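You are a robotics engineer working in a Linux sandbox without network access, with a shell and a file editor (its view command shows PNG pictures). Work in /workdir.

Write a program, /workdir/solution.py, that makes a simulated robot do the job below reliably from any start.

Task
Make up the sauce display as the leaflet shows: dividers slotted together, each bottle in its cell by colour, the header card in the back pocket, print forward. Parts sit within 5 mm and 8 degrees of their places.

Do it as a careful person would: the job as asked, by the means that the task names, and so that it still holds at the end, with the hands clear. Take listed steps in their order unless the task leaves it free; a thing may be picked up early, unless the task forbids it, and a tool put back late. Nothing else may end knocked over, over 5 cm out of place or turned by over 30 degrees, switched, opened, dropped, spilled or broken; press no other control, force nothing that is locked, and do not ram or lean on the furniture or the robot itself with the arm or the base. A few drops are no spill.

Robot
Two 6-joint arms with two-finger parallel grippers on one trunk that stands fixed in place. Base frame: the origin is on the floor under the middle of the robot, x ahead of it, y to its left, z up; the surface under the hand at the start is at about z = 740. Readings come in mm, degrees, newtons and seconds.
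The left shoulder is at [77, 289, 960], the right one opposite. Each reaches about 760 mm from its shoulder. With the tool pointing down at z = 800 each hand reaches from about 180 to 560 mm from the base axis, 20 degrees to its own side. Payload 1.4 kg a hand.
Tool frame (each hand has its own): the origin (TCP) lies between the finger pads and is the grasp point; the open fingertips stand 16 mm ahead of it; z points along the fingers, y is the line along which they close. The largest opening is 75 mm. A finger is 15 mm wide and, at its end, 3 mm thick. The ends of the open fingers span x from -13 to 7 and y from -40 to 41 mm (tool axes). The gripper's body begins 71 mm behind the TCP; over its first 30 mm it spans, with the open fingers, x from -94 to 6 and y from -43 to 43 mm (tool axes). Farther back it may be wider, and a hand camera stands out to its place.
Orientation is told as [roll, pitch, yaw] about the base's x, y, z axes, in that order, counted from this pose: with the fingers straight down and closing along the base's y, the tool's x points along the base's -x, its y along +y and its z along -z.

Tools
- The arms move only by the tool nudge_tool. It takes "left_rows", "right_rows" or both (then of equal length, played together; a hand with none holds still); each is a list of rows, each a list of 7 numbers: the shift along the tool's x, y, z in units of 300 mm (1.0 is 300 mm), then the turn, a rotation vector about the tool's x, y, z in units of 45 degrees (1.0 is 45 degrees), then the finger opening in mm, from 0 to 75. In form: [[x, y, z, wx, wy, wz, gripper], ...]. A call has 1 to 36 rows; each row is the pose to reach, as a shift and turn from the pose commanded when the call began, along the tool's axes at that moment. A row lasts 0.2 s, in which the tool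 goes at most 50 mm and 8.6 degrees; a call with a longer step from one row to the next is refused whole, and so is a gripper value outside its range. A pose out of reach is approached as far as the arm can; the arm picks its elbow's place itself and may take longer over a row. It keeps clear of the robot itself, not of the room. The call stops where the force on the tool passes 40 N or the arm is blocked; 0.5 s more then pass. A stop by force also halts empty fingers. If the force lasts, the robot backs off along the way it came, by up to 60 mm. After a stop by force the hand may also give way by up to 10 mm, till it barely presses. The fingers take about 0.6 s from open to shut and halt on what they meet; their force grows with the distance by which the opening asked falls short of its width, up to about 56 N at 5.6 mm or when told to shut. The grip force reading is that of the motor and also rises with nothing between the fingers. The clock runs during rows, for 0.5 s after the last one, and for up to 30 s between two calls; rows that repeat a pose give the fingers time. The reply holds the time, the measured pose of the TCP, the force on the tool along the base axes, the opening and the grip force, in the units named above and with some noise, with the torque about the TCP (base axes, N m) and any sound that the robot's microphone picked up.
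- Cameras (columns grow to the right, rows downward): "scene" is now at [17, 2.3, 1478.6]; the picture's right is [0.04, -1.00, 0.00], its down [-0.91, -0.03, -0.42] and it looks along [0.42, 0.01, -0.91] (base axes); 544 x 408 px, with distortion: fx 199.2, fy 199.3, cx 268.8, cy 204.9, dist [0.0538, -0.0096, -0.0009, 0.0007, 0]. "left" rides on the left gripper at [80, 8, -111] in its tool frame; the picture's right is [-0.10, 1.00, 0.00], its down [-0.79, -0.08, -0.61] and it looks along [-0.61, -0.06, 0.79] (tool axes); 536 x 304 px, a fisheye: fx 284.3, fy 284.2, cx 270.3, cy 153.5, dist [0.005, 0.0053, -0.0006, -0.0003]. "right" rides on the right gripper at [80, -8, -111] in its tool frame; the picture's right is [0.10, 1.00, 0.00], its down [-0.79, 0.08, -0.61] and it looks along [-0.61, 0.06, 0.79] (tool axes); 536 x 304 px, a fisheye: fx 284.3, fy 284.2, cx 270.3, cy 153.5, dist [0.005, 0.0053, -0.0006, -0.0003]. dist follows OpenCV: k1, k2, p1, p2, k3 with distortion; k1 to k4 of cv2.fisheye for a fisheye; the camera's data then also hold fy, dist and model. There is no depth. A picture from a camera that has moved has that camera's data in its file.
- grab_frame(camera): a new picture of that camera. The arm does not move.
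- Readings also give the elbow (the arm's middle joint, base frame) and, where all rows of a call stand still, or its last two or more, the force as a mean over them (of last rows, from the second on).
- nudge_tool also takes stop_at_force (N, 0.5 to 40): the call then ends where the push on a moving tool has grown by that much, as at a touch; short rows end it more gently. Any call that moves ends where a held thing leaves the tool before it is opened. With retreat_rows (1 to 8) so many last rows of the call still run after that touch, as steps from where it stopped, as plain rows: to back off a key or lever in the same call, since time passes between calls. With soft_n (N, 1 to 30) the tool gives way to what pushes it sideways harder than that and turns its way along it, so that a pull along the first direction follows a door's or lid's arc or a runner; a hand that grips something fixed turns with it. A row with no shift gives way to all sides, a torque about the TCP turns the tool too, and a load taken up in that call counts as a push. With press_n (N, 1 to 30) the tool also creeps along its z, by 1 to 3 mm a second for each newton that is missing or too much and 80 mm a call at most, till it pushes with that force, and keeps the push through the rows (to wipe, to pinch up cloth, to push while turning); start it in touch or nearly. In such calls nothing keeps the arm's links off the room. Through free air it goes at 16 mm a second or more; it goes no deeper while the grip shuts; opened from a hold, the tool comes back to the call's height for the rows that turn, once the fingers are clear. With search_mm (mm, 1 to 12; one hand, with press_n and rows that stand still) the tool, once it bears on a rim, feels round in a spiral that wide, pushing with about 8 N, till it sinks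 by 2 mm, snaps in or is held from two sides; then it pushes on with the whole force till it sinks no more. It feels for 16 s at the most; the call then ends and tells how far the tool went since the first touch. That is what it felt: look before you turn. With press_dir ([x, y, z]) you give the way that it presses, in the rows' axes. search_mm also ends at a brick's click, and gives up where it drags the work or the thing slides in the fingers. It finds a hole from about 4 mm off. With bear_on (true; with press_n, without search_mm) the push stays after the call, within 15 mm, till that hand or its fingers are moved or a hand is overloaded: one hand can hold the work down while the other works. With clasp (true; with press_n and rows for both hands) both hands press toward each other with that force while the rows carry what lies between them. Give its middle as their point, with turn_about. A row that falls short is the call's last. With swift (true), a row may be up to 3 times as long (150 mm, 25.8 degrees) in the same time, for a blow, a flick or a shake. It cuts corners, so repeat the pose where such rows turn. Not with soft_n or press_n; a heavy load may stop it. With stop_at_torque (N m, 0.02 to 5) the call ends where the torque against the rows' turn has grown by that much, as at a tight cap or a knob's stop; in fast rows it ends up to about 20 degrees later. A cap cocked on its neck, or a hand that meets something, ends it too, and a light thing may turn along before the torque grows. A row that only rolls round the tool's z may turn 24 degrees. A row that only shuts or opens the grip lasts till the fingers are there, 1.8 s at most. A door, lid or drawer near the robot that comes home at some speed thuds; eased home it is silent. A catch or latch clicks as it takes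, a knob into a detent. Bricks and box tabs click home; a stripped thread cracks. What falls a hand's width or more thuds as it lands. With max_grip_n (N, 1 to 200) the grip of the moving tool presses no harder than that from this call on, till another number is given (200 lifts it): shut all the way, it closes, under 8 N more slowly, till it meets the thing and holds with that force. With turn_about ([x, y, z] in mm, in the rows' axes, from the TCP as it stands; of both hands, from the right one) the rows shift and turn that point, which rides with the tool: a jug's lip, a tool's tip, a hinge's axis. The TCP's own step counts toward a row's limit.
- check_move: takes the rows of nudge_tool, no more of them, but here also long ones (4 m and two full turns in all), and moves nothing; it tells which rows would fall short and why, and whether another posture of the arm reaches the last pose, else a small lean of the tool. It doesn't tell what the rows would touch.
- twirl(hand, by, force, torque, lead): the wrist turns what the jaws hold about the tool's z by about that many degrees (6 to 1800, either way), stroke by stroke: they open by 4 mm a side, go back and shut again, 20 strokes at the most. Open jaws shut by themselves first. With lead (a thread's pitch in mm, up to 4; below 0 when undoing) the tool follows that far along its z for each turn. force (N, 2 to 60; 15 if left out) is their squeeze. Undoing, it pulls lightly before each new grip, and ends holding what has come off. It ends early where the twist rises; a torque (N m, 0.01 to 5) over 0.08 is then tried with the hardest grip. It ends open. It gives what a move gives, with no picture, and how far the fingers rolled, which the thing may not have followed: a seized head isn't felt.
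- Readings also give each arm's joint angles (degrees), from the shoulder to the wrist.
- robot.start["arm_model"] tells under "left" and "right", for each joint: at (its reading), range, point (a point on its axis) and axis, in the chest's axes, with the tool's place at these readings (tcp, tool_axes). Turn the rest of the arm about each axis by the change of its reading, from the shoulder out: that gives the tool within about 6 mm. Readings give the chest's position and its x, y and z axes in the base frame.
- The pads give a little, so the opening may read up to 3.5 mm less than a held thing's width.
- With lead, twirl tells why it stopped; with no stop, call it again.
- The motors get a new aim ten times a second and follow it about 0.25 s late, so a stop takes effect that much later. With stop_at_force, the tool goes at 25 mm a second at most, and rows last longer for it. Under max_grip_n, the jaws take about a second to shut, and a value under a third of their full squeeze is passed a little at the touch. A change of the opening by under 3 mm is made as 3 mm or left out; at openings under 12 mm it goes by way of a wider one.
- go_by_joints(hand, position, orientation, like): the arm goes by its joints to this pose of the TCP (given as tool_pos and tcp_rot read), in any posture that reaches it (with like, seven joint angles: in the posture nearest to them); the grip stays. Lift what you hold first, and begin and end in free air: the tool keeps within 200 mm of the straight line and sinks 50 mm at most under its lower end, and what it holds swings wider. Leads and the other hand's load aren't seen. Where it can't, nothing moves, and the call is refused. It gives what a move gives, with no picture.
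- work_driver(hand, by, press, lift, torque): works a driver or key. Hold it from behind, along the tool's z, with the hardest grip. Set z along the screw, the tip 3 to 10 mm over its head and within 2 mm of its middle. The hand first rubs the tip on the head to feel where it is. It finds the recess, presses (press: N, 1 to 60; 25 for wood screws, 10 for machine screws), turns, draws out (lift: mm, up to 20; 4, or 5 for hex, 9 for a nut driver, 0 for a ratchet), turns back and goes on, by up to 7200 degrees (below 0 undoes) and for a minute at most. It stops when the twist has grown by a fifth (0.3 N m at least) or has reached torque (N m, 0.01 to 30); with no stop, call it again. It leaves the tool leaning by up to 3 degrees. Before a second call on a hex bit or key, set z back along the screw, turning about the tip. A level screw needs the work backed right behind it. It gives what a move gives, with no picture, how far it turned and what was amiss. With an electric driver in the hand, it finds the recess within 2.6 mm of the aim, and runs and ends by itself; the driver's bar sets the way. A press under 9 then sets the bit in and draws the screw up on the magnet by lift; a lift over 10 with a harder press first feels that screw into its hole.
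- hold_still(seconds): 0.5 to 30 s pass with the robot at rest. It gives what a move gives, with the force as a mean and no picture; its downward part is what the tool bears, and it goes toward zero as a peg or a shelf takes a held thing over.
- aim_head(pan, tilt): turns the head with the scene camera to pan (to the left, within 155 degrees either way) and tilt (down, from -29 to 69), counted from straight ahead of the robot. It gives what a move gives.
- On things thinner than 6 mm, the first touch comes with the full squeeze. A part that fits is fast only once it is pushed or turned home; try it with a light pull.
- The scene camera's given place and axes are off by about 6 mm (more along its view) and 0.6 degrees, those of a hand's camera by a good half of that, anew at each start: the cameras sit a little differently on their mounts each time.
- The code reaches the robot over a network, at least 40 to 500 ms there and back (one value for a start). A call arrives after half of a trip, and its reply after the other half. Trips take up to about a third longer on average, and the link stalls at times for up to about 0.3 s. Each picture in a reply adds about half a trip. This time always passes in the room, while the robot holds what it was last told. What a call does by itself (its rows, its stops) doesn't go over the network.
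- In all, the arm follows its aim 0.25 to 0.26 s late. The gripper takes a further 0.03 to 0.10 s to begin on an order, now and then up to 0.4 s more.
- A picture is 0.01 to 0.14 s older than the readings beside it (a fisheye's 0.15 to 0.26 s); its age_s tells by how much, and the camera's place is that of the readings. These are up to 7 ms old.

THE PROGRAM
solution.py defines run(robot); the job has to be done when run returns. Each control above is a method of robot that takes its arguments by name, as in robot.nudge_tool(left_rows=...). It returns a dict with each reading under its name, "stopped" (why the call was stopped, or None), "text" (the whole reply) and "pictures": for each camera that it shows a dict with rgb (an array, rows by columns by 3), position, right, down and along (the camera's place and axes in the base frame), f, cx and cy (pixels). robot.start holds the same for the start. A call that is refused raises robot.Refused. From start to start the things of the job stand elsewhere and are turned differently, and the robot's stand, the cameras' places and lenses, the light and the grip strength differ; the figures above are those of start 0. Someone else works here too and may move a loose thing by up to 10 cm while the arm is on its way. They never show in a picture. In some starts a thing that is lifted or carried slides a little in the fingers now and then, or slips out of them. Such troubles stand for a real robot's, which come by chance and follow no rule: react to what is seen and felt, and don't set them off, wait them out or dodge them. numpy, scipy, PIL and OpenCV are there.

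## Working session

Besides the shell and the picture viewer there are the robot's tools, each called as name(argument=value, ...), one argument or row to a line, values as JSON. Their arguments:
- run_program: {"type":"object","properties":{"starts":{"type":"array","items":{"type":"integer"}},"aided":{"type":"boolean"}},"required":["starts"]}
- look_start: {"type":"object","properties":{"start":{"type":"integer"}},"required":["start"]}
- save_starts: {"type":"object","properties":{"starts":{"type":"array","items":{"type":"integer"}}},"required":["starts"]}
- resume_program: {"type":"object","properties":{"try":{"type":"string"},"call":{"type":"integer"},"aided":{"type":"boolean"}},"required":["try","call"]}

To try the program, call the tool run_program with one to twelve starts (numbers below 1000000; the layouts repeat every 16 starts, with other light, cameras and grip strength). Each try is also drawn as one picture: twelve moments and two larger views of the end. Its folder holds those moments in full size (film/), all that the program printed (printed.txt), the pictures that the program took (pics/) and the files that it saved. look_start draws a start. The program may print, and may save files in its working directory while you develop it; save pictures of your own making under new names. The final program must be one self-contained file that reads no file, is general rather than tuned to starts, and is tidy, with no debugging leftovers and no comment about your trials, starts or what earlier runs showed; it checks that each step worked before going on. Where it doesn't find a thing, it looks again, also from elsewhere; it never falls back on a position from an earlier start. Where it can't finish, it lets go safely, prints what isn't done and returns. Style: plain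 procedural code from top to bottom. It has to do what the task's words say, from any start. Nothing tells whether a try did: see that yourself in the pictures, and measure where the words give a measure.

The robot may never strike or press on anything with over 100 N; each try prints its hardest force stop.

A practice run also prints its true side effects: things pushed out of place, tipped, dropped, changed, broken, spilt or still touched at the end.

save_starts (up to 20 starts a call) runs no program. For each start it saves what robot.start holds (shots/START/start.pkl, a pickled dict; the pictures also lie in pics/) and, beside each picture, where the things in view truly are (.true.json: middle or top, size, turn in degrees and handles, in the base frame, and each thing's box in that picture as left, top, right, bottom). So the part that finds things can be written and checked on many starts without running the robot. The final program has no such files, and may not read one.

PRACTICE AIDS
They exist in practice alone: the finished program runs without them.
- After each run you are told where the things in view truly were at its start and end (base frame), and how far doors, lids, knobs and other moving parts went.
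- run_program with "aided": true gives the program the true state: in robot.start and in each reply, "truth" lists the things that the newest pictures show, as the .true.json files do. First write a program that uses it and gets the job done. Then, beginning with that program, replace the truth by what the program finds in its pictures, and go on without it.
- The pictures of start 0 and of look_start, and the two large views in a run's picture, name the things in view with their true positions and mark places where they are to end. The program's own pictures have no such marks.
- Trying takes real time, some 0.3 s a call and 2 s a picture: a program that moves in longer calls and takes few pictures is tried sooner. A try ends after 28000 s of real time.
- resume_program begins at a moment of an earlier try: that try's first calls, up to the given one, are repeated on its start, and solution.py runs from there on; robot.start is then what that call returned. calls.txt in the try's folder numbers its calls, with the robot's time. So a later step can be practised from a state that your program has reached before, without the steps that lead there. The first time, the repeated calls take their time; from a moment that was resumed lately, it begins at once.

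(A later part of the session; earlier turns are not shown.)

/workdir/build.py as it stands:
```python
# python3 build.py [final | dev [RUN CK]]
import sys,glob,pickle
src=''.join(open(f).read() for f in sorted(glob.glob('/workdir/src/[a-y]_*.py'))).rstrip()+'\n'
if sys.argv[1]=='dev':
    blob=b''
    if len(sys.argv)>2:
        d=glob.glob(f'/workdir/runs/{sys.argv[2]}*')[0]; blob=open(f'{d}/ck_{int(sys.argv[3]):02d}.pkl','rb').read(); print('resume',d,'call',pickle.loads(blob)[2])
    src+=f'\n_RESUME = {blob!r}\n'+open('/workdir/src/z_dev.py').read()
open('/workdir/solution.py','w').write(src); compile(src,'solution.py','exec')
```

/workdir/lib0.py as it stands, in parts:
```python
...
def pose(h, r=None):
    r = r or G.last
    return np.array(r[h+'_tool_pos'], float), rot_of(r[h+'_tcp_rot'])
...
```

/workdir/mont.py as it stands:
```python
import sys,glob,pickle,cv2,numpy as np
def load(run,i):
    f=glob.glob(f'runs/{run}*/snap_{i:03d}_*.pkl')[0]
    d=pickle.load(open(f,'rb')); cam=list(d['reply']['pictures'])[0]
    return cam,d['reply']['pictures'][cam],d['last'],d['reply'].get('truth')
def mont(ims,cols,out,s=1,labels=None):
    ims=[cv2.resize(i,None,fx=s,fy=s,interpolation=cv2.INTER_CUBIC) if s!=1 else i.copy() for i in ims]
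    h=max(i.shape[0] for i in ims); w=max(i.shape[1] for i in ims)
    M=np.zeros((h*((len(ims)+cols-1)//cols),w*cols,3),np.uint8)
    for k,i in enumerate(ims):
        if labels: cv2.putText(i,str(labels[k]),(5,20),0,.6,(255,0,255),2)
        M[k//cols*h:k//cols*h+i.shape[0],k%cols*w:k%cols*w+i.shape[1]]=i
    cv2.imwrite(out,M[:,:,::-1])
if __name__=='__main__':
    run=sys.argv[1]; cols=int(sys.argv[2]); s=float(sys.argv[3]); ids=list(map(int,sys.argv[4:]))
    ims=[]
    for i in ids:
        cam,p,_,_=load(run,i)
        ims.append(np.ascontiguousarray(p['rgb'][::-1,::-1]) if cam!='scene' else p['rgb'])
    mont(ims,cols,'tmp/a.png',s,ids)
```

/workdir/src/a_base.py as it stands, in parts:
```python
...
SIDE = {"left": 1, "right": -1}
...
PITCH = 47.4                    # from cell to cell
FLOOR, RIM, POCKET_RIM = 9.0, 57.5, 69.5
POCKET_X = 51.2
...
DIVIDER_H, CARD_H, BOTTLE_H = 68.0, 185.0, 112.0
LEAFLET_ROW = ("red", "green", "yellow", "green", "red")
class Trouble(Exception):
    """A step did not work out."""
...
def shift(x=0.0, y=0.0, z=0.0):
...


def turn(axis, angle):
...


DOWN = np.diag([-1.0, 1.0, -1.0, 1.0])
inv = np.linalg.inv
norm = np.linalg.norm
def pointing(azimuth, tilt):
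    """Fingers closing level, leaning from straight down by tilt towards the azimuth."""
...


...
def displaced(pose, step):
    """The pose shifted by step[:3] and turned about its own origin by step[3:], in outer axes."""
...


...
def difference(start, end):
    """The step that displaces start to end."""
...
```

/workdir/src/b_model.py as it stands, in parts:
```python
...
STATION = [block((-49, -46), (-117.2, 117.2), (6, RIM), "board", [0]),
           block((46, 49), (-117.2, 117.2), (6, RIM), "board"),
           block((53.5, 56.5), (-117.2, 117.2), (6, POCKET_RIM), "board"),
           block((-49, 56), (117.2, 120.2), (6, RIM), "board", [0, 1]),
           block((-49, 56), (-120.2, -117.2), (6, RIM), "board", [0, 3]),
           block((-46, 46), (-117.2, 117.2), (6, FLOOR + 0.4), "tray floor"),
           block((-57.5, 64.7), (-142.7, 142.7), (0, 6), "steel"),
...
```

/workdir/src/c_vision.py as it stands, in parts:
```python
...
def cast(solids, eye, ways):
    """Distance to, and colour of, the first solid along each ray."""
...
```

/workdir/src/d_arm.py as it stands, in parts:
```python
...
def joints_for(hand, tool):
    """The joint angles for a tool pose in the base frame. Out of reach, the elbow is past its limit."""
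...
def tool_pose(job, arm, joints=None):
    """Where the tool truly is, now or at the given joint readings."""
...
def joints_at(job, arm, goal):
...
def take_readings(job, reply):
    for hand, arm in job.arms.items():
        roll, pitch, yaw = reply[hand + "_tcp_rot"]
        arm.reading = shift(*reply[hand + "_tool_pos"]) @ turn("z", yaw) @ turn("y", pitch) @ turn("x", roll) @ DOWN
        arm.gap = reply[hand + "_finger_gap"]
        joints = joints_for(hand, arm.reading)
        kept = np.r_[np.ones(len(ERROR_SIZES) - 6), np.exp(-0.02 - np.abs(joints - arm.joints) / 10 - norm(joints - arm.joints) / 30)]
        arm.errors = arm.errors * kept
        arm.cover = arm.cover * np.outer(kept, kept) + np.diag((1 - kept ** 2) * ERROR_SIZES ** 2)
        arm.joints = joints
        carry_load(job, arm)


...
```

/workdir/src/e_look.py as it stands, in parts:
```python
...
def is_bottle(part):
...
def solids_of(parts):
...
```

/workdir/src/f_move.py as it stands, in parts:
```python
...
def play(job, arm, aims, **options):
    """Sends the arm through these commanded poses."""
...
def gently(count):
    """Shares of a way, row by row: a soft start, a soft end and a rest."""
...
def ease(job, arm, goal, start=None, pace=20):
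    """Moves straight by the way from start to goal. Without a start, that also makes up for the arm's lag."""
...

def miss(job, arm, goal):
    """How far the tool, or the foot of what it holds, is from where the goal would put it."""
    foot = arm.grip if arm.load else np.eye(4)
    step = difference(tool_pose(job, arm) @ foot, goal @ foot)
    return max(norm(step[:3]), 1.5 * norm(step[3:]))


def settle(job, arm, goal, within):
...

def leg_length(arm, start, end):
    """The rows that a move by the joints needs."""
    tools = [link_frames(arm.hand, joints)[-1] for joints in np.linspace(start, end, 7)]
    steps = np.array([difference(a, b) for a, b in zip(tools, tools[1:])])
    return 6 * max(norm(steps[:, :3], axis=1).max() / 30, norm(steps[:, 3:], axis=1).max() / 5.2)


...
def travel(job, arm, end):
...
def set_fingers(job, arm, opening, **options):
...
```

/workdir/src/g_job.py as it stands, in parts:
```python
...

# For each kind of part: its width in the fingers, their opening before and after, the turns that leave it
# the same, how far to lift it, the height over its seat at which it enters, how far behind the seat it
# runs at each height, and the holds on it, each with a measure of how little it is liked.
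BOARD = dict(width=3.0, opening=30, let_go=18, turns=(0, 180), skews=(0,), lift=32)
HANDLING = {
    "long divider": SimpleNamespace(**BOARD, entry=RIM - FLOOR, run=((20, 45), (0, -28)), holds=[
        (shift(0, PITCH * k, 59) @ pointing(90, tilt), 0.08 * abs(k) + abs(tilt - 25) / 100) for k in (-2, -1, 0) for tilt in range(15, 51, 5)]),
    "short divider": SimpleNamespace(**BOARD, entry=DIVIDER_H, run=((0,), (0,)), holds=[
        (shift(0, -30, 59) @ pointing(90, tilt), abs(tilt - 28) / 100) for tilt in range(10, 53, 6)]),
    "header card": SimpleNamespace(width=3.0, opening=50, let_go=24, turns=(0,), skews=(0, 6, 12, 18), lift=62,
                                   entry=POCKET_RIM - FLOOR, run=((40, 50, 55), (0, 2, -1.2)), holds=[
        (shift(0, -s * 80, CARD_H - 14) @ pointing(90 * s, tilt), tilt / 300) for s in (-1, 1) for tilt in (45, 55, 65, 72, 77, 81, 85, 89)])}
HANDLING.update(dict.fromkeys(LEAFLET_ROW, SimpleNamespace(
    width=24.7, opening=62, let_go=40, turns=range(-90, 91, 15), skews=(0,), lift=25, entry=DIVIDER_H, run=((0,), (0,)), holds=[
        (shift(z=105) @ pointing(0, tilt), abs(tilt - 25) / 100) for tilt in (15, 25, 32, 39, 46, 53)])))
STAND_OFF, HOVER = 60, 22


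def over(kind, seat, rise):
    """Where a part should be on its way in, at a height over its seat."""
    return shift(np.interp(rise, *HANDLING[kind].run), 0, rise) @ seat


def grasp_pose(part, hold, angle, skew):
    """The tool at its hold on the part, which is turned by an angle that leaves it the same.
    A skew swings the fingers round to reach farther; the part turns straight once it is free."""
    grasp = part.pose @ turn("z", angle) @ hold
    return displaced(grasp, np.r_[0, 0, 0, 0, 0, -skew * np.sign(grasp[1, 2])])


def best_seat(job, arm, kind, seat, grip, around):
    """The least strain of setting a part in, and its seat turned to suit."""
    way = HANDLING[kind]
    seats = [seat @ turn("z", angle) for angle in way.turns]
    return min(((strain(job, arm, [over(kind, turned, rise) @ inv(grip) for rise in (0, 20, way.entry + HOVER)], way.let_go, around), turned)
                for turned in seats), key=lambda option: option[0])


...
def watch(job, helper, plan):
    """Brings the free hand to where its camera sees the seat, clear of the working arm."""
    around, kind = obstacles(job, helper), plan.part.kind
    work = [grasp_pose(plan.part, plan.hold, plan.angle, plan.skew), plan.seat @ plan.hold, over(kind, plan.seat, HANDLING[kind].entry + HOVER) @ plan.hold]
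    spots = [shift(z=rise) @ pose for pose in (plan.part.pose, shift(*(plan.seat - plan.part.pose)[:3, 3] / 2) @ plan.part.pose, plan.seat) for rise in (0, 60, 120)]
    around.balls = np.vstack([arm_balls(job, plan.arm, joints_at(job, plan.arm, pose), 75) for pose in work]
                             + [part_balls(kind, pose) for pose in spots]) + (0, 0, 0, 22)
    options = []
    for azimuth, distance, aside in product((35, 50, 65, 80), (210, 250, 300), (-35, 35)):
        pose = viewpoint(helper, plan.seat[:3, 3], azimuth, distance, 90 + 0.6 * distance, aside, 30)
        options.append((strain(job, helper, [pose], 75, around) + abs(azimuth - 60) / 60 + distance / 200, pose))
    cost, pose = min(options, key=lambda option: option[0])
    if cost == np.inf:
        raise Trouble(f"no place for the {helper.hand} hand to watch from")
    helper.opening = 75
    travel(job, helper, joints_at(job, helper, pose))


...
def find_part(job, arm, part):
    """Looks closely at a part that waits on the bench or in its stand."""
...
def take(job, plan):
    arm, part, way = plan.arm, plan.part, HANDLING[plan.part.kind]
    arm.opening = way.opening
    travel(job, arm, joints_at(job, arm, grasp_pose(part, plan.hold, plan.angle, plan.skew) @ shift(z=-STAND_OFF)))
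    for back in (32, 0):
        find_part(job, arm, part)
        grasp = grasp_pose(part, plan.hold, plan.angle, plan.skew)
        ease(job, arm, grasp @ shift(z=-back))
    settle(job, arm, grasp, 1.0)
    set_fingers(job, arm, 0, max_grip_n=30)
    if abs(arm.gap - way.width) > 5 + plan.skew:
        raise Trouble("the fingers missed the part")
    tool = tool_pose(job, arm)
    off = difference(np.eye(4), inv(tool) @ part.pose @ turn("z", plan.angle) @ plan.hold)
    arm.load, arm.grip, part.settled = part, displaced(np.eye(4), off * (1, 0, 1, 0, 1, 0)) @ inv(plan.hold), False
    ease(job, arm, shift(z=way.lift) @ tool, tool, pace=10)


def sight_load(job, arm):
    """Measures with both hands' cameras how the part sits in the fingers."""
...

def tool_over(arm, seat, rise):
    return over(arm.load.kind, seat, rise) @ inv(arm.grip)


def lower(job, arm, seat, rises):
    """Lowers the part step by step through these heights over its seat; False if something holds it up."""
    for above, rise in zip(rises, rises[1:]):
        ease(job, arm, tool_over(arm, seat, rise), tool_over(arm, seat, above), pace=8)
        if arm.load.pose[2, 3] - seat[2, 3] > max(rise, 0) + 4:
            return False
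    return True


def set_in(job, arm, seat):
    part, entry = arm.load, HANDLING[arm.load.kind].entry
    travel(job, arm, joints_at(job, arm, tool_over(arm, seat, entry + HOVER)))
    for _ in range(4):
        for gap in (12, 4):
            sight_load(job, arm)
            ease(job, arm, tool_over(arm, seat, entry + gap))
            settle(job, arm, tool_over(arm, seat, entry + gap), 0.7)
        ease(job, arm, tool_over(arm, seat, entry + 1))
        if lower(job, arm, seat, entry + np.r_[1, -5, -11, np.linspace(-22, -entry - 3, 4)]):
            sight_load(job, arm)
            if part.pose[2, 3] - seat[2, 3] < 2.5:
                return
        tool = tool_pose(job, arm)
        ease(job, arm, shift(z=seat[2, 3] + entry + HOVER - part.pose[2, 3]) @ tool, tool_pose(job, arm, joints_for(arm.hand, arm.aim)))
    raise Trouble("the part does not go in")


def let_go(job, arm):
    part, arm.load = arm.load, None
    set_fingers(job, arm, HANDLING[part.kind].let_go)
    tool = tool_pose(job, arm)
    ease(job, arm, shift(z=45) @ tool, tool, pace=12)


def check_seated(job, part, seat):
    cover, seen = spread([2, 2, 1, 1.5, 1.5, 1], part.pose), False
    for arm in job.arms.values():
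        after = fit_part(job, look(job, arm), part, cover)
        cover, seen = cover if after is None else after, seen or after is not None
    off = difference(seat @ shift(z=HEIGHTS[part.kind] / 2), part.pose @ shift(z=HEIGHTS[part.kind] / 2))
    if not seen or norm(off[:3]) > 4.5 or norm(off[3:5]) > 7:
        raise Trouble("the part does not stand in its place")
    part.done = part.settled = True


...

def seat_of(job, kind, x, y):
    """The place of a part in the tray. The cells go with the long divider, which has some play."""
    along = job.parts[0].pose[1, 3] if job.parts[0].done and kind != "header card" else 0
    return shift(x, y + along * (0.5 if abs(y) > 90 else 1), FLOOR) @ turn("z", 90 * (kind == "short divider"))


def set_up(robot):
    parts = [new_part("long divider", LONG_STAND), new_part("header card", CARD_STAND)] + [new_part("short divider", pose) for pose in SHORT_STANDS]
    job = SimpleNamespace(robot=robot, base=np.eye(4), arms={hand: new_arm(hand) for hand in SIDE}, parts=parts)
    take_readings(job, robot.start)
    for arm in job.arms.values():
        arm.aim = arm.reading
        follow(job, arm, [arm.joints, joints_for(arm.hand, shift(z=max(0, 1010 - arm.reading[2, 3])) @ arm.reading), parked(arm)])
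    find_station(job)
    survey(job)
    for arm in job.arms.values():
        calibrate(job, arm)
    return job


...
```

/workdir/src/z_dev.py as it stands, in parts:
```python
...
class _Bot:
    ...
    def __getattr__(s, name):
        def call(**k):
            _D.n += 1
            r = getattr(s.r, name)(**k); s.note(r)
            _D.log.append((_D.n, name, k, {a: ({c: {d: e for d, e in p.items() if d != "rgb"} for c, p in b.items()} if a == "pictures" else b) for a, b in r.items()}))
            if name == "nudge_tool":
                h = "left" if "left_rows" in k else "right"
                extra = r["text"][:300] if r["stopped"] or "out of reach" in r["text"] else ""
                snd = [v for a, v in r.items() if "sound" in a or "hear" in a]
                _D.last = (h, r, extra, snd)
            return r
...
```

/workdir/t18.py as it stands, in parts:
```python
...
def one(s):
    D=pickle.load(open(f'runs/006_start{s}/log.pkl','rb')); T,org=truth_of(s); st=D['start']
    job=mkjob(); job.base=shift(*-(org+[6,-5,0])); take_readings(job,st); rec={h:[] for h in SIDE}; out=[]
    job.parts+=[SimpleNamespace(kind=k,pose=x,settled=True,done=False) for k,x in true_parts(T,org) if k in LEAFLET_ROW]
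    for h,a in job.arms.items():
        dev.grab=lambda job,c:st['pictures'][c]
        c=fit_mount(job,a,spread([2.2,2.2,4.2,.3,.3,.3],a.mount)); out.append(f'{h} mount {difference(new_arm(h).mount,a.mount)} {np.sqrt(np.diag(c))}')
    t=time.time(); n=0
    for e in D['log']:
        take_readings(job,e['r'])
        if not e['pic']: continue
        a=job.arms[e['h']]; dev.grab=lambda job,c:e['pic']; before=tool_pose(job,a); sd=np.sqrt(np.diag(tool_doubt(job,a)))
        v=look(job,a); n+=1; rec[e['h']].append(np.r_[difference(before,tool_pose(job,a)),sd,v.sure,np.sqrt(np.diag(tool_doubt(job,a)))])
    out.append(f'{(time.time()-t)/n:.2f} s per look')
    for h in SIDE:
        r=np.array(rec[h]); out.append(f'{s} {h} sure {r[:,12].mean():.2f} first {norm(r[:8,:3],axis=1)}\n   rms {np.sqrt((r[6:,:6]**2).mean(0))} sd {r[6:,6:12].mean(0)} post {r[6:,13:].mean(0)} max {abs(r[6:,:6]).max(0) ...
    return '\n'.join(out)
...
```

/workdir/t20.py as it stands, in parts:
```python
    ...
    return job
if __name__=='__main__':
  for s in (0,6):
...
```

```bash
cd /workdir; cat dev.py | head -40; cat > t21.py <<'E'
from dev import *
def jlog(run):
    log,st=pickle.load(open(glob.glob(f'runs/{run}*')[0]+'/log.pkl','rb'))
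    rd=lambda r,h:shift(*r[h+'_tool_pos'])@turn('z',r[h+'_tcp_rot'][2])@turn('y',r[h+'_tcp_rot'][1])@turn('x',r[h+'_tcp_rot'][0])@DOWN
    aim={h:rd(st,h) for h in SIDE}; out={h:[] for h in SIDE}
    for n,name,k,r in log:
        if name!='nudge_tool': continue
        for h in SIDE:
            if h+'_rows' in k:
                row=np.array(k[h+'_rows'][-1]); aim[h]=aim[h]@displaced(np.eye(4),row[:6]*np.repeat([300,45],3))
                if r['stopped']: aim[h]=rd(r,h)
                out[h].append(np.r_[n,joints_for(h,aim[h]),joints_for(h,rd(r,h))])
    return {h:np.array(v) for h,v in out.items()}
if __name__=='__main__':
    J=jlog(sys.argv[1]); a=J[sys.argv[2]]
    np.set_printoptions(precision=2,suppress=True,linewidth=200,floatmode='fixed',sign=' ')
    for i in range(1,len(a)):
        if int(sys.argv[3])<=a[i,0]<=int(sys.argv[4]):
            print(int(a[i,0]),' | '.join(f'{a[i,1+j]-a[i-1,1+j]:6.2f} {a[i,7+j]-a[i-1,7+j]:6.2f} {a[i,1+j]-a[i,7+j]:5.2f}' for j in range(6)))
E
echo "per joint: dcmd dq lag"; python3 t21.py 007 left 192 257
```

```text
import os; os.environ.setdefault('OMP_NUM_THREADS','1'); os.environ.setdefault('OPENBLAS_NUM_THREADS','1')
import glob,pickle,time,sys
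for f in sorted(glob.glob('/workdir/src/[a-y]_*.py')): exec(compile(open(f).read(),f,'exec'))
from mont import mont,load
np.set_printoptions(precision=2,suppress=True,linewidth=170)
def overlay(p,camera,solids,s=3,box=None,show=None,flip=True):
    im=cv2.resize(p['rgb'],None,fx=s,fy=s,interpolation=cv2.INTER_CUBIC)
    sh=solids if show is None else show
    if sh:
        X=np.vstack([x['points'] for x in sh]); T=np.vstack([x['tangents'] for x in sh])
        i,_,lk=match_edges(p,camera,solids,X,T,2); off,hh=best_offsets(lk,2)
        for (u,v),o,h in zip((project(p,camera,X[i])+.5)*s-.5,off,hh): cv2.circle(im,(int(round(u)),int(round(v))),1,(255,255,255) if h>.6 and abs(o)<1 else (255,0,255) if h>.6 else (0,255,255),-1)
    if box is not None: im=im[int(max(0,box[1])*s):int(box[3]*s),int(max(0,box[0])*s):int(box[2]*s)]
    return np.ascontiguousarray(im[::-1,::-1] if p['model']=='fisheye' and flip else im)
def true_parts(tr,org):
    out=[]
    for t in tr:
        if t['name'] in('display tray','leaflet') or not('bottle' in t['name'] or t['name'] in SHAPES): continue
        n=t['name']; k=n.split()[0] if 'bottle' in n else n
        c=np.array(t['centre'])-org; c[2]=t['foot_top_z'][0]-740
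        if n=='header card': c[2]=6
        out.append((k,shift(*c)@turn('z',90 if n=='short divider' else 0)))
    return out
def mkjob():
    P=lambda k,T:SimpleNamespace(kind=k,pose=T,settled=True,done=False)
    return SimpleNamespace(base=np.eye(4),arms={h:new_arm(h) for h in SIDE},parts=[P('long divider',LONG_STAND),P('header card',CARD_STAND)]+[P('short divider',T) for T in SHORT_STANDS])
def truth_of(s):
    import json
    T={}
    for f in glob.glob(f'/workdir/shots/{s%16}/pics/*.true.json'):
        for t in json.load(open(f))['things']: T[t['name'],tuple(t['centre'])]=t
    T=list(T.values()); x,y,_=[t for t in T if t['name']=='long divider'][0]['centre']
    return T,np.array([x+130,y,740.])
per joint: dcmd dq lag
192 -72.02 -71.69 -0.07 |  26.26  25.83  0.16 |   0.28  -0.09  0.11 | -46.10 -45.36 -0.56 |  10.41  10.06  0.15 | -38.89 -38.55 -0.20
193  -0.00  -0.05 -0.01 |   2.28   2.15  0.28 |   3.80   3.71  0.20 |  -6.08  -6.27 -0.37 |   0.00   0.01  0.14 |  -0.00  -0.00 -0.20
195   0.29   0.22  0.05 |   5.07   4.83  0.53 |  -1.31  -0.59 -0.52 |  -3.62  -3.92 -0.07 |   0.43   0.08  0.49 |   0.34   0.07  0.07
197   0.80   0.69  0.16 |   5.88   5.92  0.49 |  -3.08  -3.20 -0.40 |  -3.08  -2.95 -0.19 |   0.03   0.32  0.21 |   0.75   0.46  0.37
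198   0.00   0.06  0.10 |  -0.00   0.26  0.23 |   0.00  -0.36 -0.04 |  -0.00   0.11 -0.30 |  -0.00   0.07  0.14 |   0.00   0.22  0.15
199   0.01  -0.01  0.12 |  -3.23  -2.37 -0.64 |  -2.62  -2.66 -0.00 |   5.81   5.43  0.08 |  -0.01  -0.02  0.15 |   0.01   0.04  0.12
200  -0.12   0.06 -0.06 | -17.18 -17.30 -0.51 |  -1.38  -1.23 -0.16 |  19.12  19.12  0.08 |  -0.15  -0.14  0.14 |  -0.12   0.17 -0.17
201 -25.70 -25.49 -0.27 |  11.92  11.09  0.31 |  -5.88  -5.92 -0.12 |  -1.70  -1.40 -0.21 |  10.35   9.92  0.56 | -23.85 -23.59 -0.43
204  -0.33  -0.38 -0.22 |   0.74   0.76  0.29 |   1.23   0.80  0.32 |  -1.86  -1.61 -0.46 |   0.17   0.49  0.25 |  -0.64  -0.67 -0.39
205   0.05  -0.02 -0.16 |  -0.02   0.15  0.12 |   0.46   0.44  0.34 |  -0.28  -0.45 -0.29 |  -0.30  -0.15  0.10 |   0.04  -0.15 -0.20
206   0.06  -0.07 -0.03 |  -0.17  -0.02 -0.03 |   0.03   0.04  0.33 |   0.17  -0.02 -0.10 |  -0.15  -0.01 -0.04 |   0.19   0.03 -0.04
207   0.13   0.06  0.04 |  -0.15  -0.05 -0.13 |  -0.01   0.23  0.09 |   0.19  -0.05  0.15 |  -0.13  -0.00 -0.16 |   0.16   0.02  0.10
208   0.07   0.06  0.05 |  -0.09   0.04 -0.26 |  -0.24  -0.08 -0.07 |   0.25   0.11  0.28 |  -0.13  -0.08 -0.21 |   0.15   0.03  0.22
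209   0.00  -0.00  0.06 |  -0.13  -0.06 -0.33 |  -0.16   0.01 -0.24 |   0.13   0.21  0.20 |  -0.04   0.03 -0.28 |   0.11   0.30  0.03
212   0.11  -0.02  0.18 |   0.26   0.02 -0.09 |   1.08   0.66  0.18 |  -1.79  -1.26 -0.33 |   0.03   0.08 -0.34 |  -0.21  -0.11 -0.07
213   0.12   0.01  0.28 |   0.26  -0.01  0.18 |   0.40   0.44  0.13 |  -0.53  -0.59 -0.27 |  -0.05  -0.03 -0.36 |  -0.10   0.06 -0.23
214   0.10   0.10  0.28 |   0.27   0.44  0.01 |  -0.04  -0.17  0.26 |   0.06   0.21 -0.42 |  -0.02  -0.03 -0.35 |  -0.15  -0.23 -0.15
215  -0.01   0.13  0.14 |  -0.17  -0.16 -0.00 |   0.13   0.38 -0.00 |  -0.15  -0.64  0.07 |   0.01  -0.22 -0.12 |   0.08   0.15 -0.22
216  -0.14  -0.06  0.05 |  -0.01   0.06 -0.07 |  -0.25  -0.02 -0.23 |   0.49   0.18  0.37 |   0.24   0.13 -0.01 |  -0.06  -0.11 -0.17
217  -0.09  -0.00 -0.03 |  -0.06   0.01 -0.14 |  -0.23  -0.05 -0.42 |   0.30   0.09  0.59 |   0.11  -0.10  0.19 |   0.05   0.07 -0.18
218  -0.09  -0.02 -0.11 |   0.11  -0.00 -0.03 |   0.24   0.00 -0.18 |  -0.39   0.00  0.19 |   0.21   0.01  0.39 |  -0.02  -0.02 -0.18
219  -0.00  -0.14  0.03 |   0.38   0.13  0.21 |   0.82   0.62  0.02 |  -1.19  -1.06  0.06 |   0.00   0.28  0.11 |  -0.00  -0.02 -0.16
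220  -0.01   0.09 -0.07 |  -1.47  -0.62 -0.64 |  -3.29  -3.06 -0.20 |   4.44   4.21  0.29 |  -0.12  -0.16  0.15 |   0.18   0.10 -0.08
223   0.02   0.01 -0.06 |  -0.03  -0.06 -0.61 |   0.96   0.25  0.51 |  -1.16  -0.52 -0.35 |  -0.03   0.09  0.03 |  -0.10  -0.07 -0.11
224   0.01  -0.08  0.03 |   0.04  -0.07 -0.50 |   0.70   0.96  0.25 |  -0.64  -0.75 -0.24 |  -0.12   0.02 -0.10 |  -0.03  -0.02 -0.11
225   0.09  -0.01  0.12 |   0.12  -0.02 -0.36 |  -0.26   0.03 -0.04 |   0.11  -0.01 -0.12 |  -0.13   0.00 -0.23 |  -0.00  -0.01 -0.10
226   0.09   0.16  0.06 |   0.14   0.01 -0.23 |  -0.29  -0.22 -0.11 |   0.11   0.05 -0.05 |  -0.13  -0.23 -0.13 |   0.01   0.01 -0.11
227  -0.07   0.00 -0.01 |   0.13  -0.01 -0.09 |  -0.06  -0.03 -0.14 |   0.07   0.04 -0.02 |   0.10   0.00 -0.03 |   0.00   0.00 -0.10
228  -0.07  -0.10  0.02 |   0.14   0.04  0.02 |  -0.03  -0.04 -0.13 |   0.03   0.07 -0.06 |   0.10   0.08 -0.01 |   0.00  -0.01 -0.09
231   0.12   0.09  0.05 |   0.75   0.19  0.58 |   0.88   0.99 -0.23 |  -1.35  -1.60  0.19 |  -0.13  -0.07 -0.07 |  -0.02   0.12 -0.23
232   0.02  -0.00  0.07 |   0.58   0.76  0.40 |  -0.12  -0.02 -0.33 |   0.25   0.42  0.03 |  -0.05   0.02 -0.14 |  -0.13  -0.26 -0.11
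233   0.02   0.02  0.07 |  -0.18   0.12  0.10 |  -0.09  -0.34 -0.08 |  -0.17  -0.17  0.03 |  -0.07  -0.18 -0.02 |   0.13   0.05 -0.03
234  -0.01   0.04  0.02 |  -0.30   0.01 -0.20 |   0.25   0.23 -0.05 |  -0.00   0.02  0.01 |   0.12  -0.01  0.10 |   0.08   0.05  0.00
235  -0.05  -0.10  0.07 |  -0.30  -0.01 -0.50 |   0.02  -0.02 -0.01 |  -0.02   0.03 -0.04 |   0.13   0.18  0.05 |   0.03  -0.09  0.12
236   0.05   0.16 -0.05 |  -0.29  -0.40 -0.38 |   0.04  -0.01  0.03 |  -0.05  -0.04 -0.05 |  -0.05  -0.10  0.10 |   0.12   0.19  0.06
237  -0.12  -0.10 -0.07 |   0.29   0.07 -0.16 |   0.47   0.39  0.12 |  -0.61  -0.43 -0.23 |   0.05   0.04  0.11 |  -0.06  -0.09  0.09
238  -0.00  -0.11  0.04 |   0.38  -0.03  0.25 |   0.82   1.26 -0.32 |  -1.19  -1.43  0.01 |   0.00   0.08  0.04 |  -0.00  -0.04  0.13
239  -0.00   0.04 -0.01 |   0.40   0.32  0.33 |   0.79   0.50 -0.04 |  -1.18  -1.21  0.03 |   0.00  -0.01  0.05 |  -0.00  -0.02  0.14
240   0.03   0.06 -0.04 |  -1.93  -0.95 -0.65 |  -3.89  -4.04  0.11 |   5.47   5.50 -0.00 |  -0.05  -0.01  0.00 |  -0.12   0.08 -0.06
243   0.04   0.07 -0.07 |   0.15   0.06 -0.56 |   0.89   0.79  0.22 |  -0.97  -0.75 -0.22 |   0.09  -0.04  0.14 |   0.01  -0.06  0.01
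244  -0.03  -0.09 -0.01 |   0.11  -0.01 -0.44 |   0.10   0.06  0.26 |  -0.22  -0.07 -0.37 |   0.14   0.14  0.14 |   0.07   0.02  0.07
245   0.06  -0.00  0.05 |   0.12   0.05 -0.37 |   0.04  -0.00  0.30 |  -0.15  -0.04 -0.47 |   0.00   0.00  0.14 |   0.05  -0.00  0.12
246   0.06   0.00  0.11 |   0.07   0.00 -0.30 |   0.04   0.00  0.35 |  -0.11   0.00 -0.58 |  -0.00   0.00  0.14 |   0.06   0.00  0.18
247   0.05   0.10  0.07 |   0.07  -0.01 -0.22 |   0.04   0.16  0.23 |  -0.11  -0.26 -0.42 |  -0.00   0.02  0.12 |   0.06   0.12  0.12
250   0.05   0.01  0.10 |   0.64   0.01  0.41 |   0.93   1.15  0.01 |  -1.35  -1.83  0.06 |  -0.07  -0.05  0.09 |  -0.08   0.04  0.01
251   0.02  -0.02  0.14 |   0.64   0.71  0.34 |  -0.23   0.21 -0.43 |   0.47   0.11  0.43 |  -0.03   0.00  0.06 |  -0.11  -0.06 -0.05
252   0.03   0.10  0.07 |  -0.07   0.10  0.17 |  -0.43  -0.55 -0.31 |   0.37   0.43  0.37 |  -0.03  -0.04  0.08 |  -0.05   0.10 -0.19
253  -0.07  -0.10  0.10 |  -0.17  -0.08  0.08 |   0.13  -0.03 -0.15 |  -0.06   0.19  0.12 |   0.01   0.12 -0.03 |  -0.15  -0.29 -0.05
254   0.02   0.09  0.04 |   0.09   0.04  0.13 |   0.57   0.13  0.29 |  -0.85  -0.39 -0.34 |  -0.11  -0.14  0.00 |   0.14   0.15 -0.05
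255  -0.00  -0.04  0.07 |   0.39   0.35  0.17 |   0.81   0.65  0.45 |  -1.19  -1.05 -0.48 |   0.00   0.11 -0.11 |  -0.00  -0.11  0.05
256  -0.00  -0.02  0.08 |   0.41   0.48  0.11 |   0.77   0.78  0.45 |  -1.18  -1.25 -0.41 |   0.00   0.01 -0.12 |  -0.00  -0.02  0.07
257  -0.01   0.01  0.07 |   0.82   0.77  0.15 |   1.33   1.36  0.42 |  -2.13  -2.08 -0.47 |   0.00  -0.10 -0.01 |  -0.01   0.08 -0.02
```

```bash
cd /workdir; python3 - <<'E'
import re
p='src/g_job.py'; s=open(p).read()
a=s.index("# For each kind of part:"); b=s.index("def grasp_pose")
s=s[:a]+'''# For each kind of part: its width in the fingers, their opening before and after, the turns that leave it
# the same, how far to lift it, the height over its seat at which it enters, its course on the way in (height,
# shift to the back, swing), and the holds on it, each with a measure of how little it is liked.
# A divider passes the tray's rim swung a little aside, which makes it shorter than the tray.
BOARD = dict(width=3.0, opening=30, let_go=18, turns=(0, 180), skews=(0,), lift=32)
HANDLING = {
    "long divider": SimpleNamespace(**BOARD, entry=RIM - FLOOR, course=((12, 0, 0), (42, -18, 10)), holds=[
        (shift(0, PITCH * k, 59) @ pointing(90, tilt), 0.08 * abs(k) + abs(tilt - 25) / 100) for k in (-2, -1, 0) for tilt in range(15, 51, 5)]),
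    "short divider": SimpleNamespace(**BOARD, entry=DIVIDER_H, course=((26, 0, 0), (43, 0, -13)), holds=[
        (shift(0, -30, 59) @ pointing(90, tilt), abs(tilt - 28) / 100) for tilt in range(10, 53, 6)]),
    "header card": SimpleNamespace(width=3.0, opening=50, let_go=24, turns=(0,), skews=(0, 6, 12, 18), lift=62,
                                   entry=POCKET_RIM - FLOOR, course=((38, 0, 0), (46, 2, 0), (53, 2, 0), (58, -2.5, 0)), holds=[
        (shift(0, -s * 80, CARD_H - 14) @ pointing(90 * s, tilt), tilt / 300) for s in (-1, 1) for tilt in (45, 55, 65, 72, 77, 81, 85, 89)])}
HANDLING.update(dict.fromkeys(LEAFLET_ROW, SimpleNamespace(
    width=24.7, opening=62, let_go=40, turns=range(-90, 91, 15), skews=(0,), lift=25, entry=DIVIDER_H, course=((0, 0, 0),), holds=[
        (shift(z=105) @ pointing(0, tilt), abs(tilt - 25) / 100) for tilt in (15, 25, 32, 39, 46, 53)])))
STAND_OFF, HOVER = 60, 24


def over(arm, kind, seat, rise):
    """Where a part should be on its way in, at a height over its seat."""
    rises, backs, swings = zip(*HANDLING[kind].course)
    return displaced(seat, np.r_[np.interp(rise, rises, backs), 0, rise, 0, 0, np.interp(rise, rises, swings) * SIDE[arm.hand]])


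'''+s[b:]
s=s.replace("[over(kind, turned, rise) @ inv(grip) for rise in (0, 20, way.entry + HOVER)]","[over(arm, kind, turned, rise) @ inv(grip) for rise in (0, 20, way.entry + HOVER)]")
s=s.replace("over(kind, plan.seat, HANDLING[kind].entry + HOVER)","over(plan.arm, kind, plan.seat, HANDLING[kind].entry + HOVER)")
s=s.replace('''    for back in (32, 0):
        find_part(job, arm, part)
        grasp = grasp_pose(part, plan.hold, plan.angle, plan.skew)
        ease(job, arm, grasp @ shift(z=-back))
    settle(job, arm, grasp, 1.0)
''','''    for back in (34, 14, 6, 0):
        if back > 10:
            find_part(job, arm, part)
        ease(job, arm, grasp_pose(part, plan.hold, plan.angle, plan.skew) @ shift(z=-back))
''')
s=s.replace('''    ease(job, arm, shift(z=way.lift) @ tool, tool, pace=10)
''','''    rise_by(job, arm, way.lift)
''')
a=s.index("def tool_over"); b=s.index("def check_seated")
s=s[:a]+'''def tool_over(arm, seat, rise):
    return over(arm, arm.load.kind, seat, rise) @ inv(arm.grip)


def lower(job, arm, seat):
    """Lowers the part from over its entry to its seat; False if something holds it up. The way is
    downwards throughout, so that the joints' friction stays the same and can be made up for."""
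    part, entry = arm.load, HANDLING[arm.load.kind].entry
    for gap in (17, 11, 6, 2):
        if gap in (17, 6):
            sight_load(job, arm)
        ease(job, arm, tool_over(arm, seat, entry + gap))
    rises = np.r_[np.arange(part.pose[2, 3] - seat[2, 3], 36, -5.5), 26, 15, 5, -3]
    for above, rise in zip(rises, rises[1:]):
        start = tool_over(arm, seat, above)
        if above > RIM - FLOOR:
            start = shift(z=start[2, 3] - tool_pose(job, arm)[2, 3]) @ tool_pose(job, arm)
        ease(job, arm, tool_over(arm, seat, rise), start, pace=8)
        if part.pose[2, 3] - seat[2, 3] > max(rise, 0) + 4.5:
            return False
    sight_load(job, arm)
    return part.pose[2, 3] - seat[2, 3] < 2.5


def set_in(job, arm, seat):
    part, hover = arm.load, HANDLING[arm.load.kind].entry + HOVER
    travel(job, arm, joints_at(job, arm, tool_over(arm, seat, hover)))
    for _ in range(5):
        if lower(job, arm, seat):
            return
        rise_by(job, arm, seat[2, 3] + hover - part.pose[2, 3])
    raise Trouble("the part does not go in")


def let_go(job, arm):
    part, arm.load = arm.load, None
    set_fingers(job, arm, HANDLING[part.kind].let_go)
    rise_by(job, arm, 40)


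'''+s[b:]
a=s.index("def seat_of"); b=s.index("def set_up")
s=s[:a]+'''def seat_of(job, kind, x, y):
    """The place of a part in the tray. Slots and cells go with the dividers, which have some play."""
    if kind == "short divider":
        return shift(x, y + job.parts[0].pose[1, 3], FLOOR) @ turn("z", 90)
    if kind in LEAFLET_ROW:
        ways = np.vstack([np.eye(3)[:2], -np.eye(3)[:2]])
        walls = STATION + solids_of([part for part in job.parts if part.done and not is_bottle(part)])
        x, y, _ = (x, y, 0) + cast(walls, np.array([x, y, RIM - 2]), ways)[0] @ ways / 2
    return shift(x, y, FLOOR)


'''+s[b:]
open(p,'w').write(s)
p='src/f_move.py'; s=open(p).read()
a=s.index("def miss("); b=s.index("def leg_length")
s=s[:a]+'''def rise_by(job, arm, height):
    """Goes straight up. The aim starts from where the arm is, and leads it by what friction takes."""
    step = difference(arm.aim, shift(z=height + 5) @ arm.reading)
    play(job, arm, [displaced(arm.aim, step * share) for share in gently(norm(step[:3]) / 12)])


'''+s[b:]
open(p,'w').write(s)
p='src/a_base.py'; s=open(p).read()
s=s.replace("FLOOR, RIM, POCKET_RIM = 9.0,","FLOOR, RIM, POCKET_RIM = 9.5,"); open(p,'w').write(s)
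p='src/b_model.py'; s=open(p).read()
s=s.replace("(6, FLOOR + 0.4)","(6, FLOOR - 0.1)"); open(p,'w').write(s)
E
cat t19.py; cat t20.py | head -30
```

```text
# offline planning check with true positions and a perfect robot
from dev import *
import dev
def fake_play(job,arm,aims,**o):
    prev=arm.aim
    for a in aims:
        d=difference(prev,a); assert norm(d[:3])<50 and norm(d[3:])<8.6,d; prev=a
        assert joint_room(joints_for(arm.hand,a)).min()>0,joints_for(arm.hand,a)
    job.rows+=len(aims)+2.5; arm.aim=arm.reading=aims[-1]; arm.joints=joints_for(arm.hand,arm.aim); arm.gap=arm.opening if arm.opening else job.w; carry_load(job,arm)
dev.play=fake_play; dev.find_part=lambda *a:0; dev.sight_load=lambda *a:0
def one(s):
    T,org=truth_of(s); job=mkjob(); job.base=shift(*-org); job.rows=0; out=[f'L{s} {org[:2]}']; t=time.time()
    job.parts+=[new_part(k,x) for k,x in true_parts(T,org) if k in LEAFLET_ROW]
    for a in job.arms.values(): a.joints=parked(a); a.aim=a.reading=link_frames(a.hand,a.joints)[-1]; a.gap=75
    out.append('cal '+''.join(str(int(strain(job,a,[viewpoint(a,(0,40*SIDE[a.hand]),*st)],75,obstacles(job,a))<2)) for a in job.arms.values() for st in ((25,240,340,0,25),(50,260,290,30,35),(70,250,260,0,45),(20,230,270,25,15),(35,300,220,0,60))))
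    for kind,x,y in leaflet_steps():
        try:
            for a in job.arms.values(): travel(job,a,parked(a))
            p=choose(job,kind,seat_of(job,kind,x,y)); job.w=HANDLING[kind].width
            out.append(f"{kind[0]}{p.arm.hand[0].upper()}{np.degrees(np.arccos(-p.hold[2,2])):.0f}{'s%d'%p.skew if p.skew else ''}:{p.cost:.1f}")
            watch(job,job.arms[OTHER[p.arm.hand]],p); take(job,p); set_in(job,p.arm,p.seat); let_go(job,p.arm); p.part.done=True; p.part.pose=p.seat
        except (Trouble,AssertionError) as e:
            import traceback; out.append(f'!!{kind} {e!r} {[f.name for f in traceback.extract_tb(e.__traceback__)][1:3]}'); break
    return ' '.join(out)+f' [{time.time()-t:.0f}s, {job.rows*.2:.0f}s]'
from multiprocessing import Pool
print('\n'.join(Pool(2).map(one,list(map(int,sys.argv[1:])) or range(16),1)))
from dev import *
def mk(s):
    T,org=truth_of(s); job=mkjob(); job.base=shift(*-org)
    job.parts+=[new_part(k,x) for k,x in true_parts(T,org) if k in LEAFLET_ROW]
    for a in job.arms.values(): a.joints=parked(a); a.aim=a.reading=link_frames(a.hand,a.joints)[-1]; a.gap=75
    return job
if __name__=='__main__':
  for s in (0,6):
    job=mk(s); a=job.arms['right']
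    for y in (-94.8,0):
      for tilt in (15,25,35,45,55,65,75):
        h=shift(0,y,59)@pointing(90,tilt); o=[]
        for P in (LONG_STAND@h, shift(z=9)@h, shift(z=9+73)@h):
            q=joints_at(job,a,P); o.append(f'{np.round(joint_room(q)[2:]).astype(int)} c{clearance(arm_balls(job,a,q,20),obstacles(job,a,job.parts[0])):.0f}')
        print(s,y,tilt,*o)
  job=mk(1); print([(p.kind,p.pose[:2,3]) for p in job.parts[6:]])
```

```bash
cd /workdir; python3 build.py dev; (python3 t19.py > tmp/plan.txt 2>&1 &) ; echo ok
```

```text
ok
```

run_program(
  starts=[0],
  aided=true,
)

```text
start 0: the program ran to its end; ended at 107 s after 64 calls; force stops 0; side effects: none; picture: runs/008_start0/film.png
truly, at the start (base frame, mm): long divider middle [335.0, 0.0, 780.0], turned -90.0 degrees; short divider middle [560.0, 250.0, 780.0], turned 0.0 degrees; short divider middle [560.0, 195.0, 780.0], turned 0.0 degrees; short divider middle [560.0, -195.0, 780.0], turned 0.0 degrees; short divider middle [560.0, -250.0, 780.0], turned 0.0 degrees; header card middle [590.0, 0.0, 838.0], turned -90.0 degrees; red sauce bottle middle [296.0, 321.0, 796.0], turned 138.0 degrees; red sauce bottle middle [453.0, 165.0, 796.0], turned -80.0 degrees; green sauce bottle middle [330.0, 227.0, 796.0], turned 64.0 degrees; green sauce bottle middle [504.0, 392.0, 796.0], turned -19.0 degrees; yellow sauce bottle middle [360.0, -342.0, 796.0], turned 110.0 degrees; yellow sauce bottle middle [468.0, 279.0, 796.0], turned -118.0 degrees; green sauce bottle middle [454.0, -191.0, 796.0], turned -95.0 degrees; green sauce bottle middle [568.0, -394.0, 796.0], turned -22.0 degrees; red sauce bottle middle [358.0, -215.0, 796.0], turned -60.0 degrees; red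 sauce bottle middle [444.0, -329.0, 796.0], turned 129.0 degrees
truly, at the end (base frame, mm): long divider middle [489.0, 0.0, 776.0], turned -90.0 degrees; short divider middle [560.0, 250.0, 780.0], turned 0.0 degrees; short divider middle [560.0, 195.0, 780.0], turned 0.0 degrees; short divider middle [560.0, -195.0, 780.0], turned 0.0 degrees; short divider middle [560.0, -250.0, 780.0], turned 0.0 degrees; header card middle [590.0, 0.0, 838.0], turned -90.0 degrees; red sauce bottle middle [296.0, 321.0, 796.0], turned 138.0 degrees; red sauce bottle middle [453.0, 165.0, 796.0], turned -80.0 degrees; green sauce bottle middle [330.0, 227.0, 796.0], turned 64.0 degrees; green sauce bottle middle [504.0, 392.0, 796.0], turned -19.0 degrees; yellow sauce bottle middle [360.0, -342.0, 796.0], turned 110.0 degrees; yellow sauce bottle middle [468.0, 279.0, 796.0], turned -118.0 degrees; green sauce bottle middle [454.0, -191.0, 796.0], turned -95.0 degrees; green sauce bottle middle [568.0, -394.0, 796.0], turned -22.0 degrees; red sauce bottle middle [358.0, -215.0, 796.0], turned -60.0 degrees; red sauce bottle middle [444.0, -329.0, 796.0], turned 129.0 degrees
 "solution.py", line 1153, in g
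    r = f(*a, **k)
  File "solution.py", line 1070, in put
    check_seated(job, plan.part, plan.seat)
    ~~~~~~~~~~~~^^^^^^^^^^^^^^^^^^^^^^^^^^^
  File "solution.py", line 1153, in g
    r = f(*a, **k)
  File "solution.py", line 1059, in check_seated
    raise Trouble("the part does not stand in its place")
<run_path>.Trouble: the part does not stand in its place
```

```bash
cd /workdir; sed -n '/===== ck 1/,$p' runs/008_start0/trace.txt | cut -c1-190 | head -60; cat tmp/plan.txt
```

```text
[29] ===== ck 1 long divider real 54s
[30]    L n3 at [-264.4  523.6  281.4] lag [-0.3 -0.1 -0.6 -0.3 -0.1 -0.3] F[-0.2 -2.1 -1. ] gap 40.0 t63.4 
[31]    R n3 at [-260.3 -520.7  279.6] lag [-0.1 -0.4  0.2  0.1 -0.2 -0.2] F[-0.2  0.9 -1.2] gap 39.6 t64.5 
[32] survey r[-170.  320.] r[-108. -215.] r[ -22. -327.] r[-13. 165.] g[-138.  226.] y[-108. -339.] y[ -2. 276.] g[ -11. -191.] g[ 34. 389.] g[  97. -390.]
[32] plan right cost 0.33 hold [ 0.  0. 59.] tilt 25 angle 0 skew 0 part [-130.    0.    6.]
[32] -- watch
[33]    L n19 at [-29.3 210.2 217.5] lag [ 0.9 -2.4 -1.8 -0.1 -0.1 -0.2] F[0.  0.1 1.2] gap 74.9 t70.8 
[33] -- take
[34]    R n26 at [-127.9  -25.6  122.2] lag [-2.1  0.2 -2.9 -0.2  0.3  0.4] F[0.3 0.6 0.8] gap 29.5 t76.6 
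[35]   look right n826 sh0.84 step [-1.3  1.3 -0.   0.3  0.2  0.1]
[35]   part long divider by right  n111 sh0.86 step [ 0.1 -0.1  0.   0.  -0.2  0.1] foot [-129.8   -0.1    6. ] up [-0.2 -0. ] est-true [ 0.1 -0.1  0. ] tilt 0 yaw -90.0
[36]    R n4 at [-130.8  -14.7   95.6] lag [-1.6  0.6 -2.6 -0.   0.2  0.2] F[-0.1 -0.7  1.6] gap 29.5 t78.3 
[37]   look right n757 sh0.82 step [-0.5  0.1  0.2  0.   0.  -0.1]
[37]   part long divider by right  n115 sh0.82 step [-0.  -0.1 -0.  -0.  -0.  -0. ] foot [-129.8   -0.2    6. ] up [-0.2  0. ] est-true [ 0.  -0.2  0. ] tilt 0 yaw -90.0
[38]    R n3 at [-131.3   -5.3   77.2] lag [-0.4 -0.1 -2.1 -0.1 -0.   0.1] F[-1.  -0.6  0.2] gap 29.5 t79.7 
[39]    R n3 at [-130.2   -3.6   70.1] lag [-0.4  0.9 -1.7 -0.2 -0.3 -0.1] F[-2.1 -1.6  0.6] gap 29.5 t80.9 
[40]    R n3 at [-131.3   -0.7   64.1] lag [ 0.9  1.4 -0.7  0.1 -0.2 -0.3] F[-0.8 -2.1  0. ] gap 29.5 t82.1 
[41]    R n2 at [-130.1    1.    64.1] lag [-0.3 -0.3 -0.8 -0.1  0.1  0.1] F[0.3 0.5 0.8] gap 2.5 t84.6 
[42]    R n6 at [-131.8   -0.8   96.1] lag [ 1.4  1.8  4.8  0.5 -0.4  0. ] F[ 0.1  0.4 -0.4] gap 2.5 t86.3  foot [-131.7   -2.4   38. ]
[42] -- set_in
[43]    R n4 at [-132.5   -1.7  121.4] lag [ 0.5  1.   4.6  0.4 -0.4 -0.1] F[-0.7  0.  -1.1] gap 2.5 t87.8  foot [-132.8   -3.7   63.3]
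[44]    R n7 at [-18.    1.9 140.4] lag [ 0.1 -0.6 -0.8  0.1  0.2 -0.3] F[-1.6 -2.7 -0.8] gap 2.5 t89.8  foot [-18.1   0.7  82.3]
[44] -- lower
[45]   look right n767 sh0.92 step [ 0.7 -1.5 -1.2 -0.1  0.2 -0.3]
[46]   look left n892 sh0.85 step [-1.  -0.9 -0.5 -0.   0.2 -0.2]
[46]   part long divider by right  n43 sh0.79 step [-0.  -0.3  0.   0.2 -0.   0.1] foot [-18.6   2.1  83.5] up [-0.4 -0.2] est-true [ 0.1 -0.  -0.5] tilt 0 yaw -99.0
[46]   part long divider by left  n101 sh0.74 step [-0.   0.2 -0.3 -0.1  0.  -0. ] foot [-18.7   2.3  83.2] up [-0.4 -0.2] est-true [ 0.1  0.2 -0.8] tilt 0 yaw -99.0
[47]    R n3 at [-17.3   1.7 133.8] lag [-0.3 -1.3 -1.7 -0.   0.4 -0.4] F[-0.6  0.7  0.6] gap 2.5 t91.5  foot [-17.4   0.7  75.4]
[48]    R n3 at [-18.    0.7 127.9] lag [-0.1 -0.8 -2.8 -0.2  0.3 -0.2] F[-1.3 -0.9  0.7] gap 2.5 t92.7  foot [-18.3  -0.4  69.5]
[49]   look right n757 sh0.96 step [ 0.  -0.1 -0.   0.   0.  -0. ]
[50]   look left n939 sh0.85 step [-0.  -0.1 -0.   0.   0.  -0. ]
[50]   part long divider by right  n46 sh0.78 step [-0.  -0.2  0.3  0.  -0.   0.1] foot [-18.2  -0.5  69.8] up [-0.1 -0.2] est-true [-0.3 -0.6 -0.2] tilt 0 yaw -100.0
[50]   part long divider by left  n97 sh0.81 step [ 0.   0.2 -0.2 -0.   0.   0. ] foot [-18.2  -0.3  69.6] up [-0.1 -0.1] est-true [-0.3 -0.4 -0.4] tilt 0 yaw -100.0
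[51]    R n3 at [-17.7   0.8 121.1] lag [-0.1 -0.5 -2.   0.   0.  -0. ] F[1.8 1.4 1.4] gap 2.5 t94.3  foot [-18.3  -0.6  62.8]
[52]    R n3 at [-17.4   1.8 118.2] lag [-0.4 -1.1 -2.4 -0.   0.1  0.1] F[3.  1.3 0.7] gap 2.5 t95.5  foot [-17.7   0.6  59.9]
[53]    R n3 at [-18.4   0.8 112.4] lag [ 0.4 -0.8 -2.1 -0.1  0.1  0.4] F[1.1 0.6 0.7] gap 2.5 t96.7  foot [-18.7  -0.3  54.1]
[54]    R n3 at [-17.2   0.2 106.5] lag [ 0.7 -0.3 -1.7  0.1  0.   0.2] F[-1.9 -1.2 -0.4] gap 2.5 t97.9  foot [-17.5  -1.1  48.1]
[55]    R n4 at [-9.2  0.5 92.8] lag [ 0.7 -0.8 -1.5  0.1  0.3  0.3] F[-2.7 -1.2 -0.7] gap 2.5 t99.2  foot [-9.2 -0.8 34.5]
[56]    R n4 at [-1.9 -0.2 80.7] lag [-0.  -0.1 -0.3 -0.   0.2  0.1] F[-4.3 -1.9  0.4] gap 2.5 t100.6  foot [-1.9 -1.5 22.3]
[57]    R n4 at [-1.6 -0.2 71.7] lag [ 1.5 -0.1 -1.3  0.3  0.   0.2] F[-1.6 -0.6  0.7] gap 2.5 t102.0  foot [-1.8 -1.8 13.3]
[58]    R n4 at [ 1.4  1.3 67.5] lag [-1.5 -1.6 -5.2 -0.1  0.5  0.2] F[0.4 1.1 1.6] gap 2.5 t103.4  foot [1.7 0.  9.1]
[59]   look right n782 sh0.97 step [ 0.5 -0.6 -0.5  0.  -0.  -0.1]
[60]   look left n922 sh0.85 step [ 0.  -0.1 -0.   0.   0.   0. ]
[60]   part long divider by right  n49 sh0.78 step [ 0.2 -0.3  0.2 -0.  -0.  -0. ] foot [1.4 0.3 9.8] up [-0.4  0. ] est-true [ 0.1  0.3 -0.2] tilt 0 yaw -90.0
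[60]   part long divider by left  n88 sh0.88 step [-0.   0.3 -0.2  0.   0.  -0. ] foot [1.3 0.6 9.6] up [-0.4  0. ] est-true [ 0.1  0.6 -0.4] tilt 0 yaw -90.0
[60] -- let_go
[61]    R n2 at [ 0.6  1.5 67.3] lag [-1.2 -1.3 -4.5 -0.1  0.4  0.2] F[0.2 0.3 1.1] gap 18.4 t105.0 
[62]    R n7 at [ -0.2   1.8 106.8] lag [ 1.  -0.3  5.4  0.3 -0.5 -0.1] F[ 1.9  1.6 -1. ] gap 18.4 t107.0 
[62] -- check_seated
[63]   look left n957 sh0.86 step [ 0.  -0.1  0.   0.   0.   0. ]
[63]   part long divider by left NO n114 sh0.11 step [ 0.6 -0.1  0.1  0.1 -0.4  0. ] foot [1.3 0.6 9.6] up [-0.4  0. ] est-true [-22.9   0.6   7.6] tilt 42 yaw -90.0
[64]   look right n733 sh0.89 step [-0.6  0.6  1.   0.1  0.   0.1]
[64]   part long divider by right NO n114 sh0.11 step [ 1.4  0.3  0.1 -0.   0.3  0.2] foot [1.3 0.6 9.6] up [-0.4  0. ] est-true [-22.9   0.6   7.6] tilt 42 yaw -90.0
[64] TROUBLE the part does not stand in its place 
[64] Traceback (most recent call last):
  File "solution.py", line 1192, in run
    _run(bot)
    ~~~~^^^^^
  File "solution.py", line 1110, in run
    put(job, kind, seat_of(job, kind, x, y))
```

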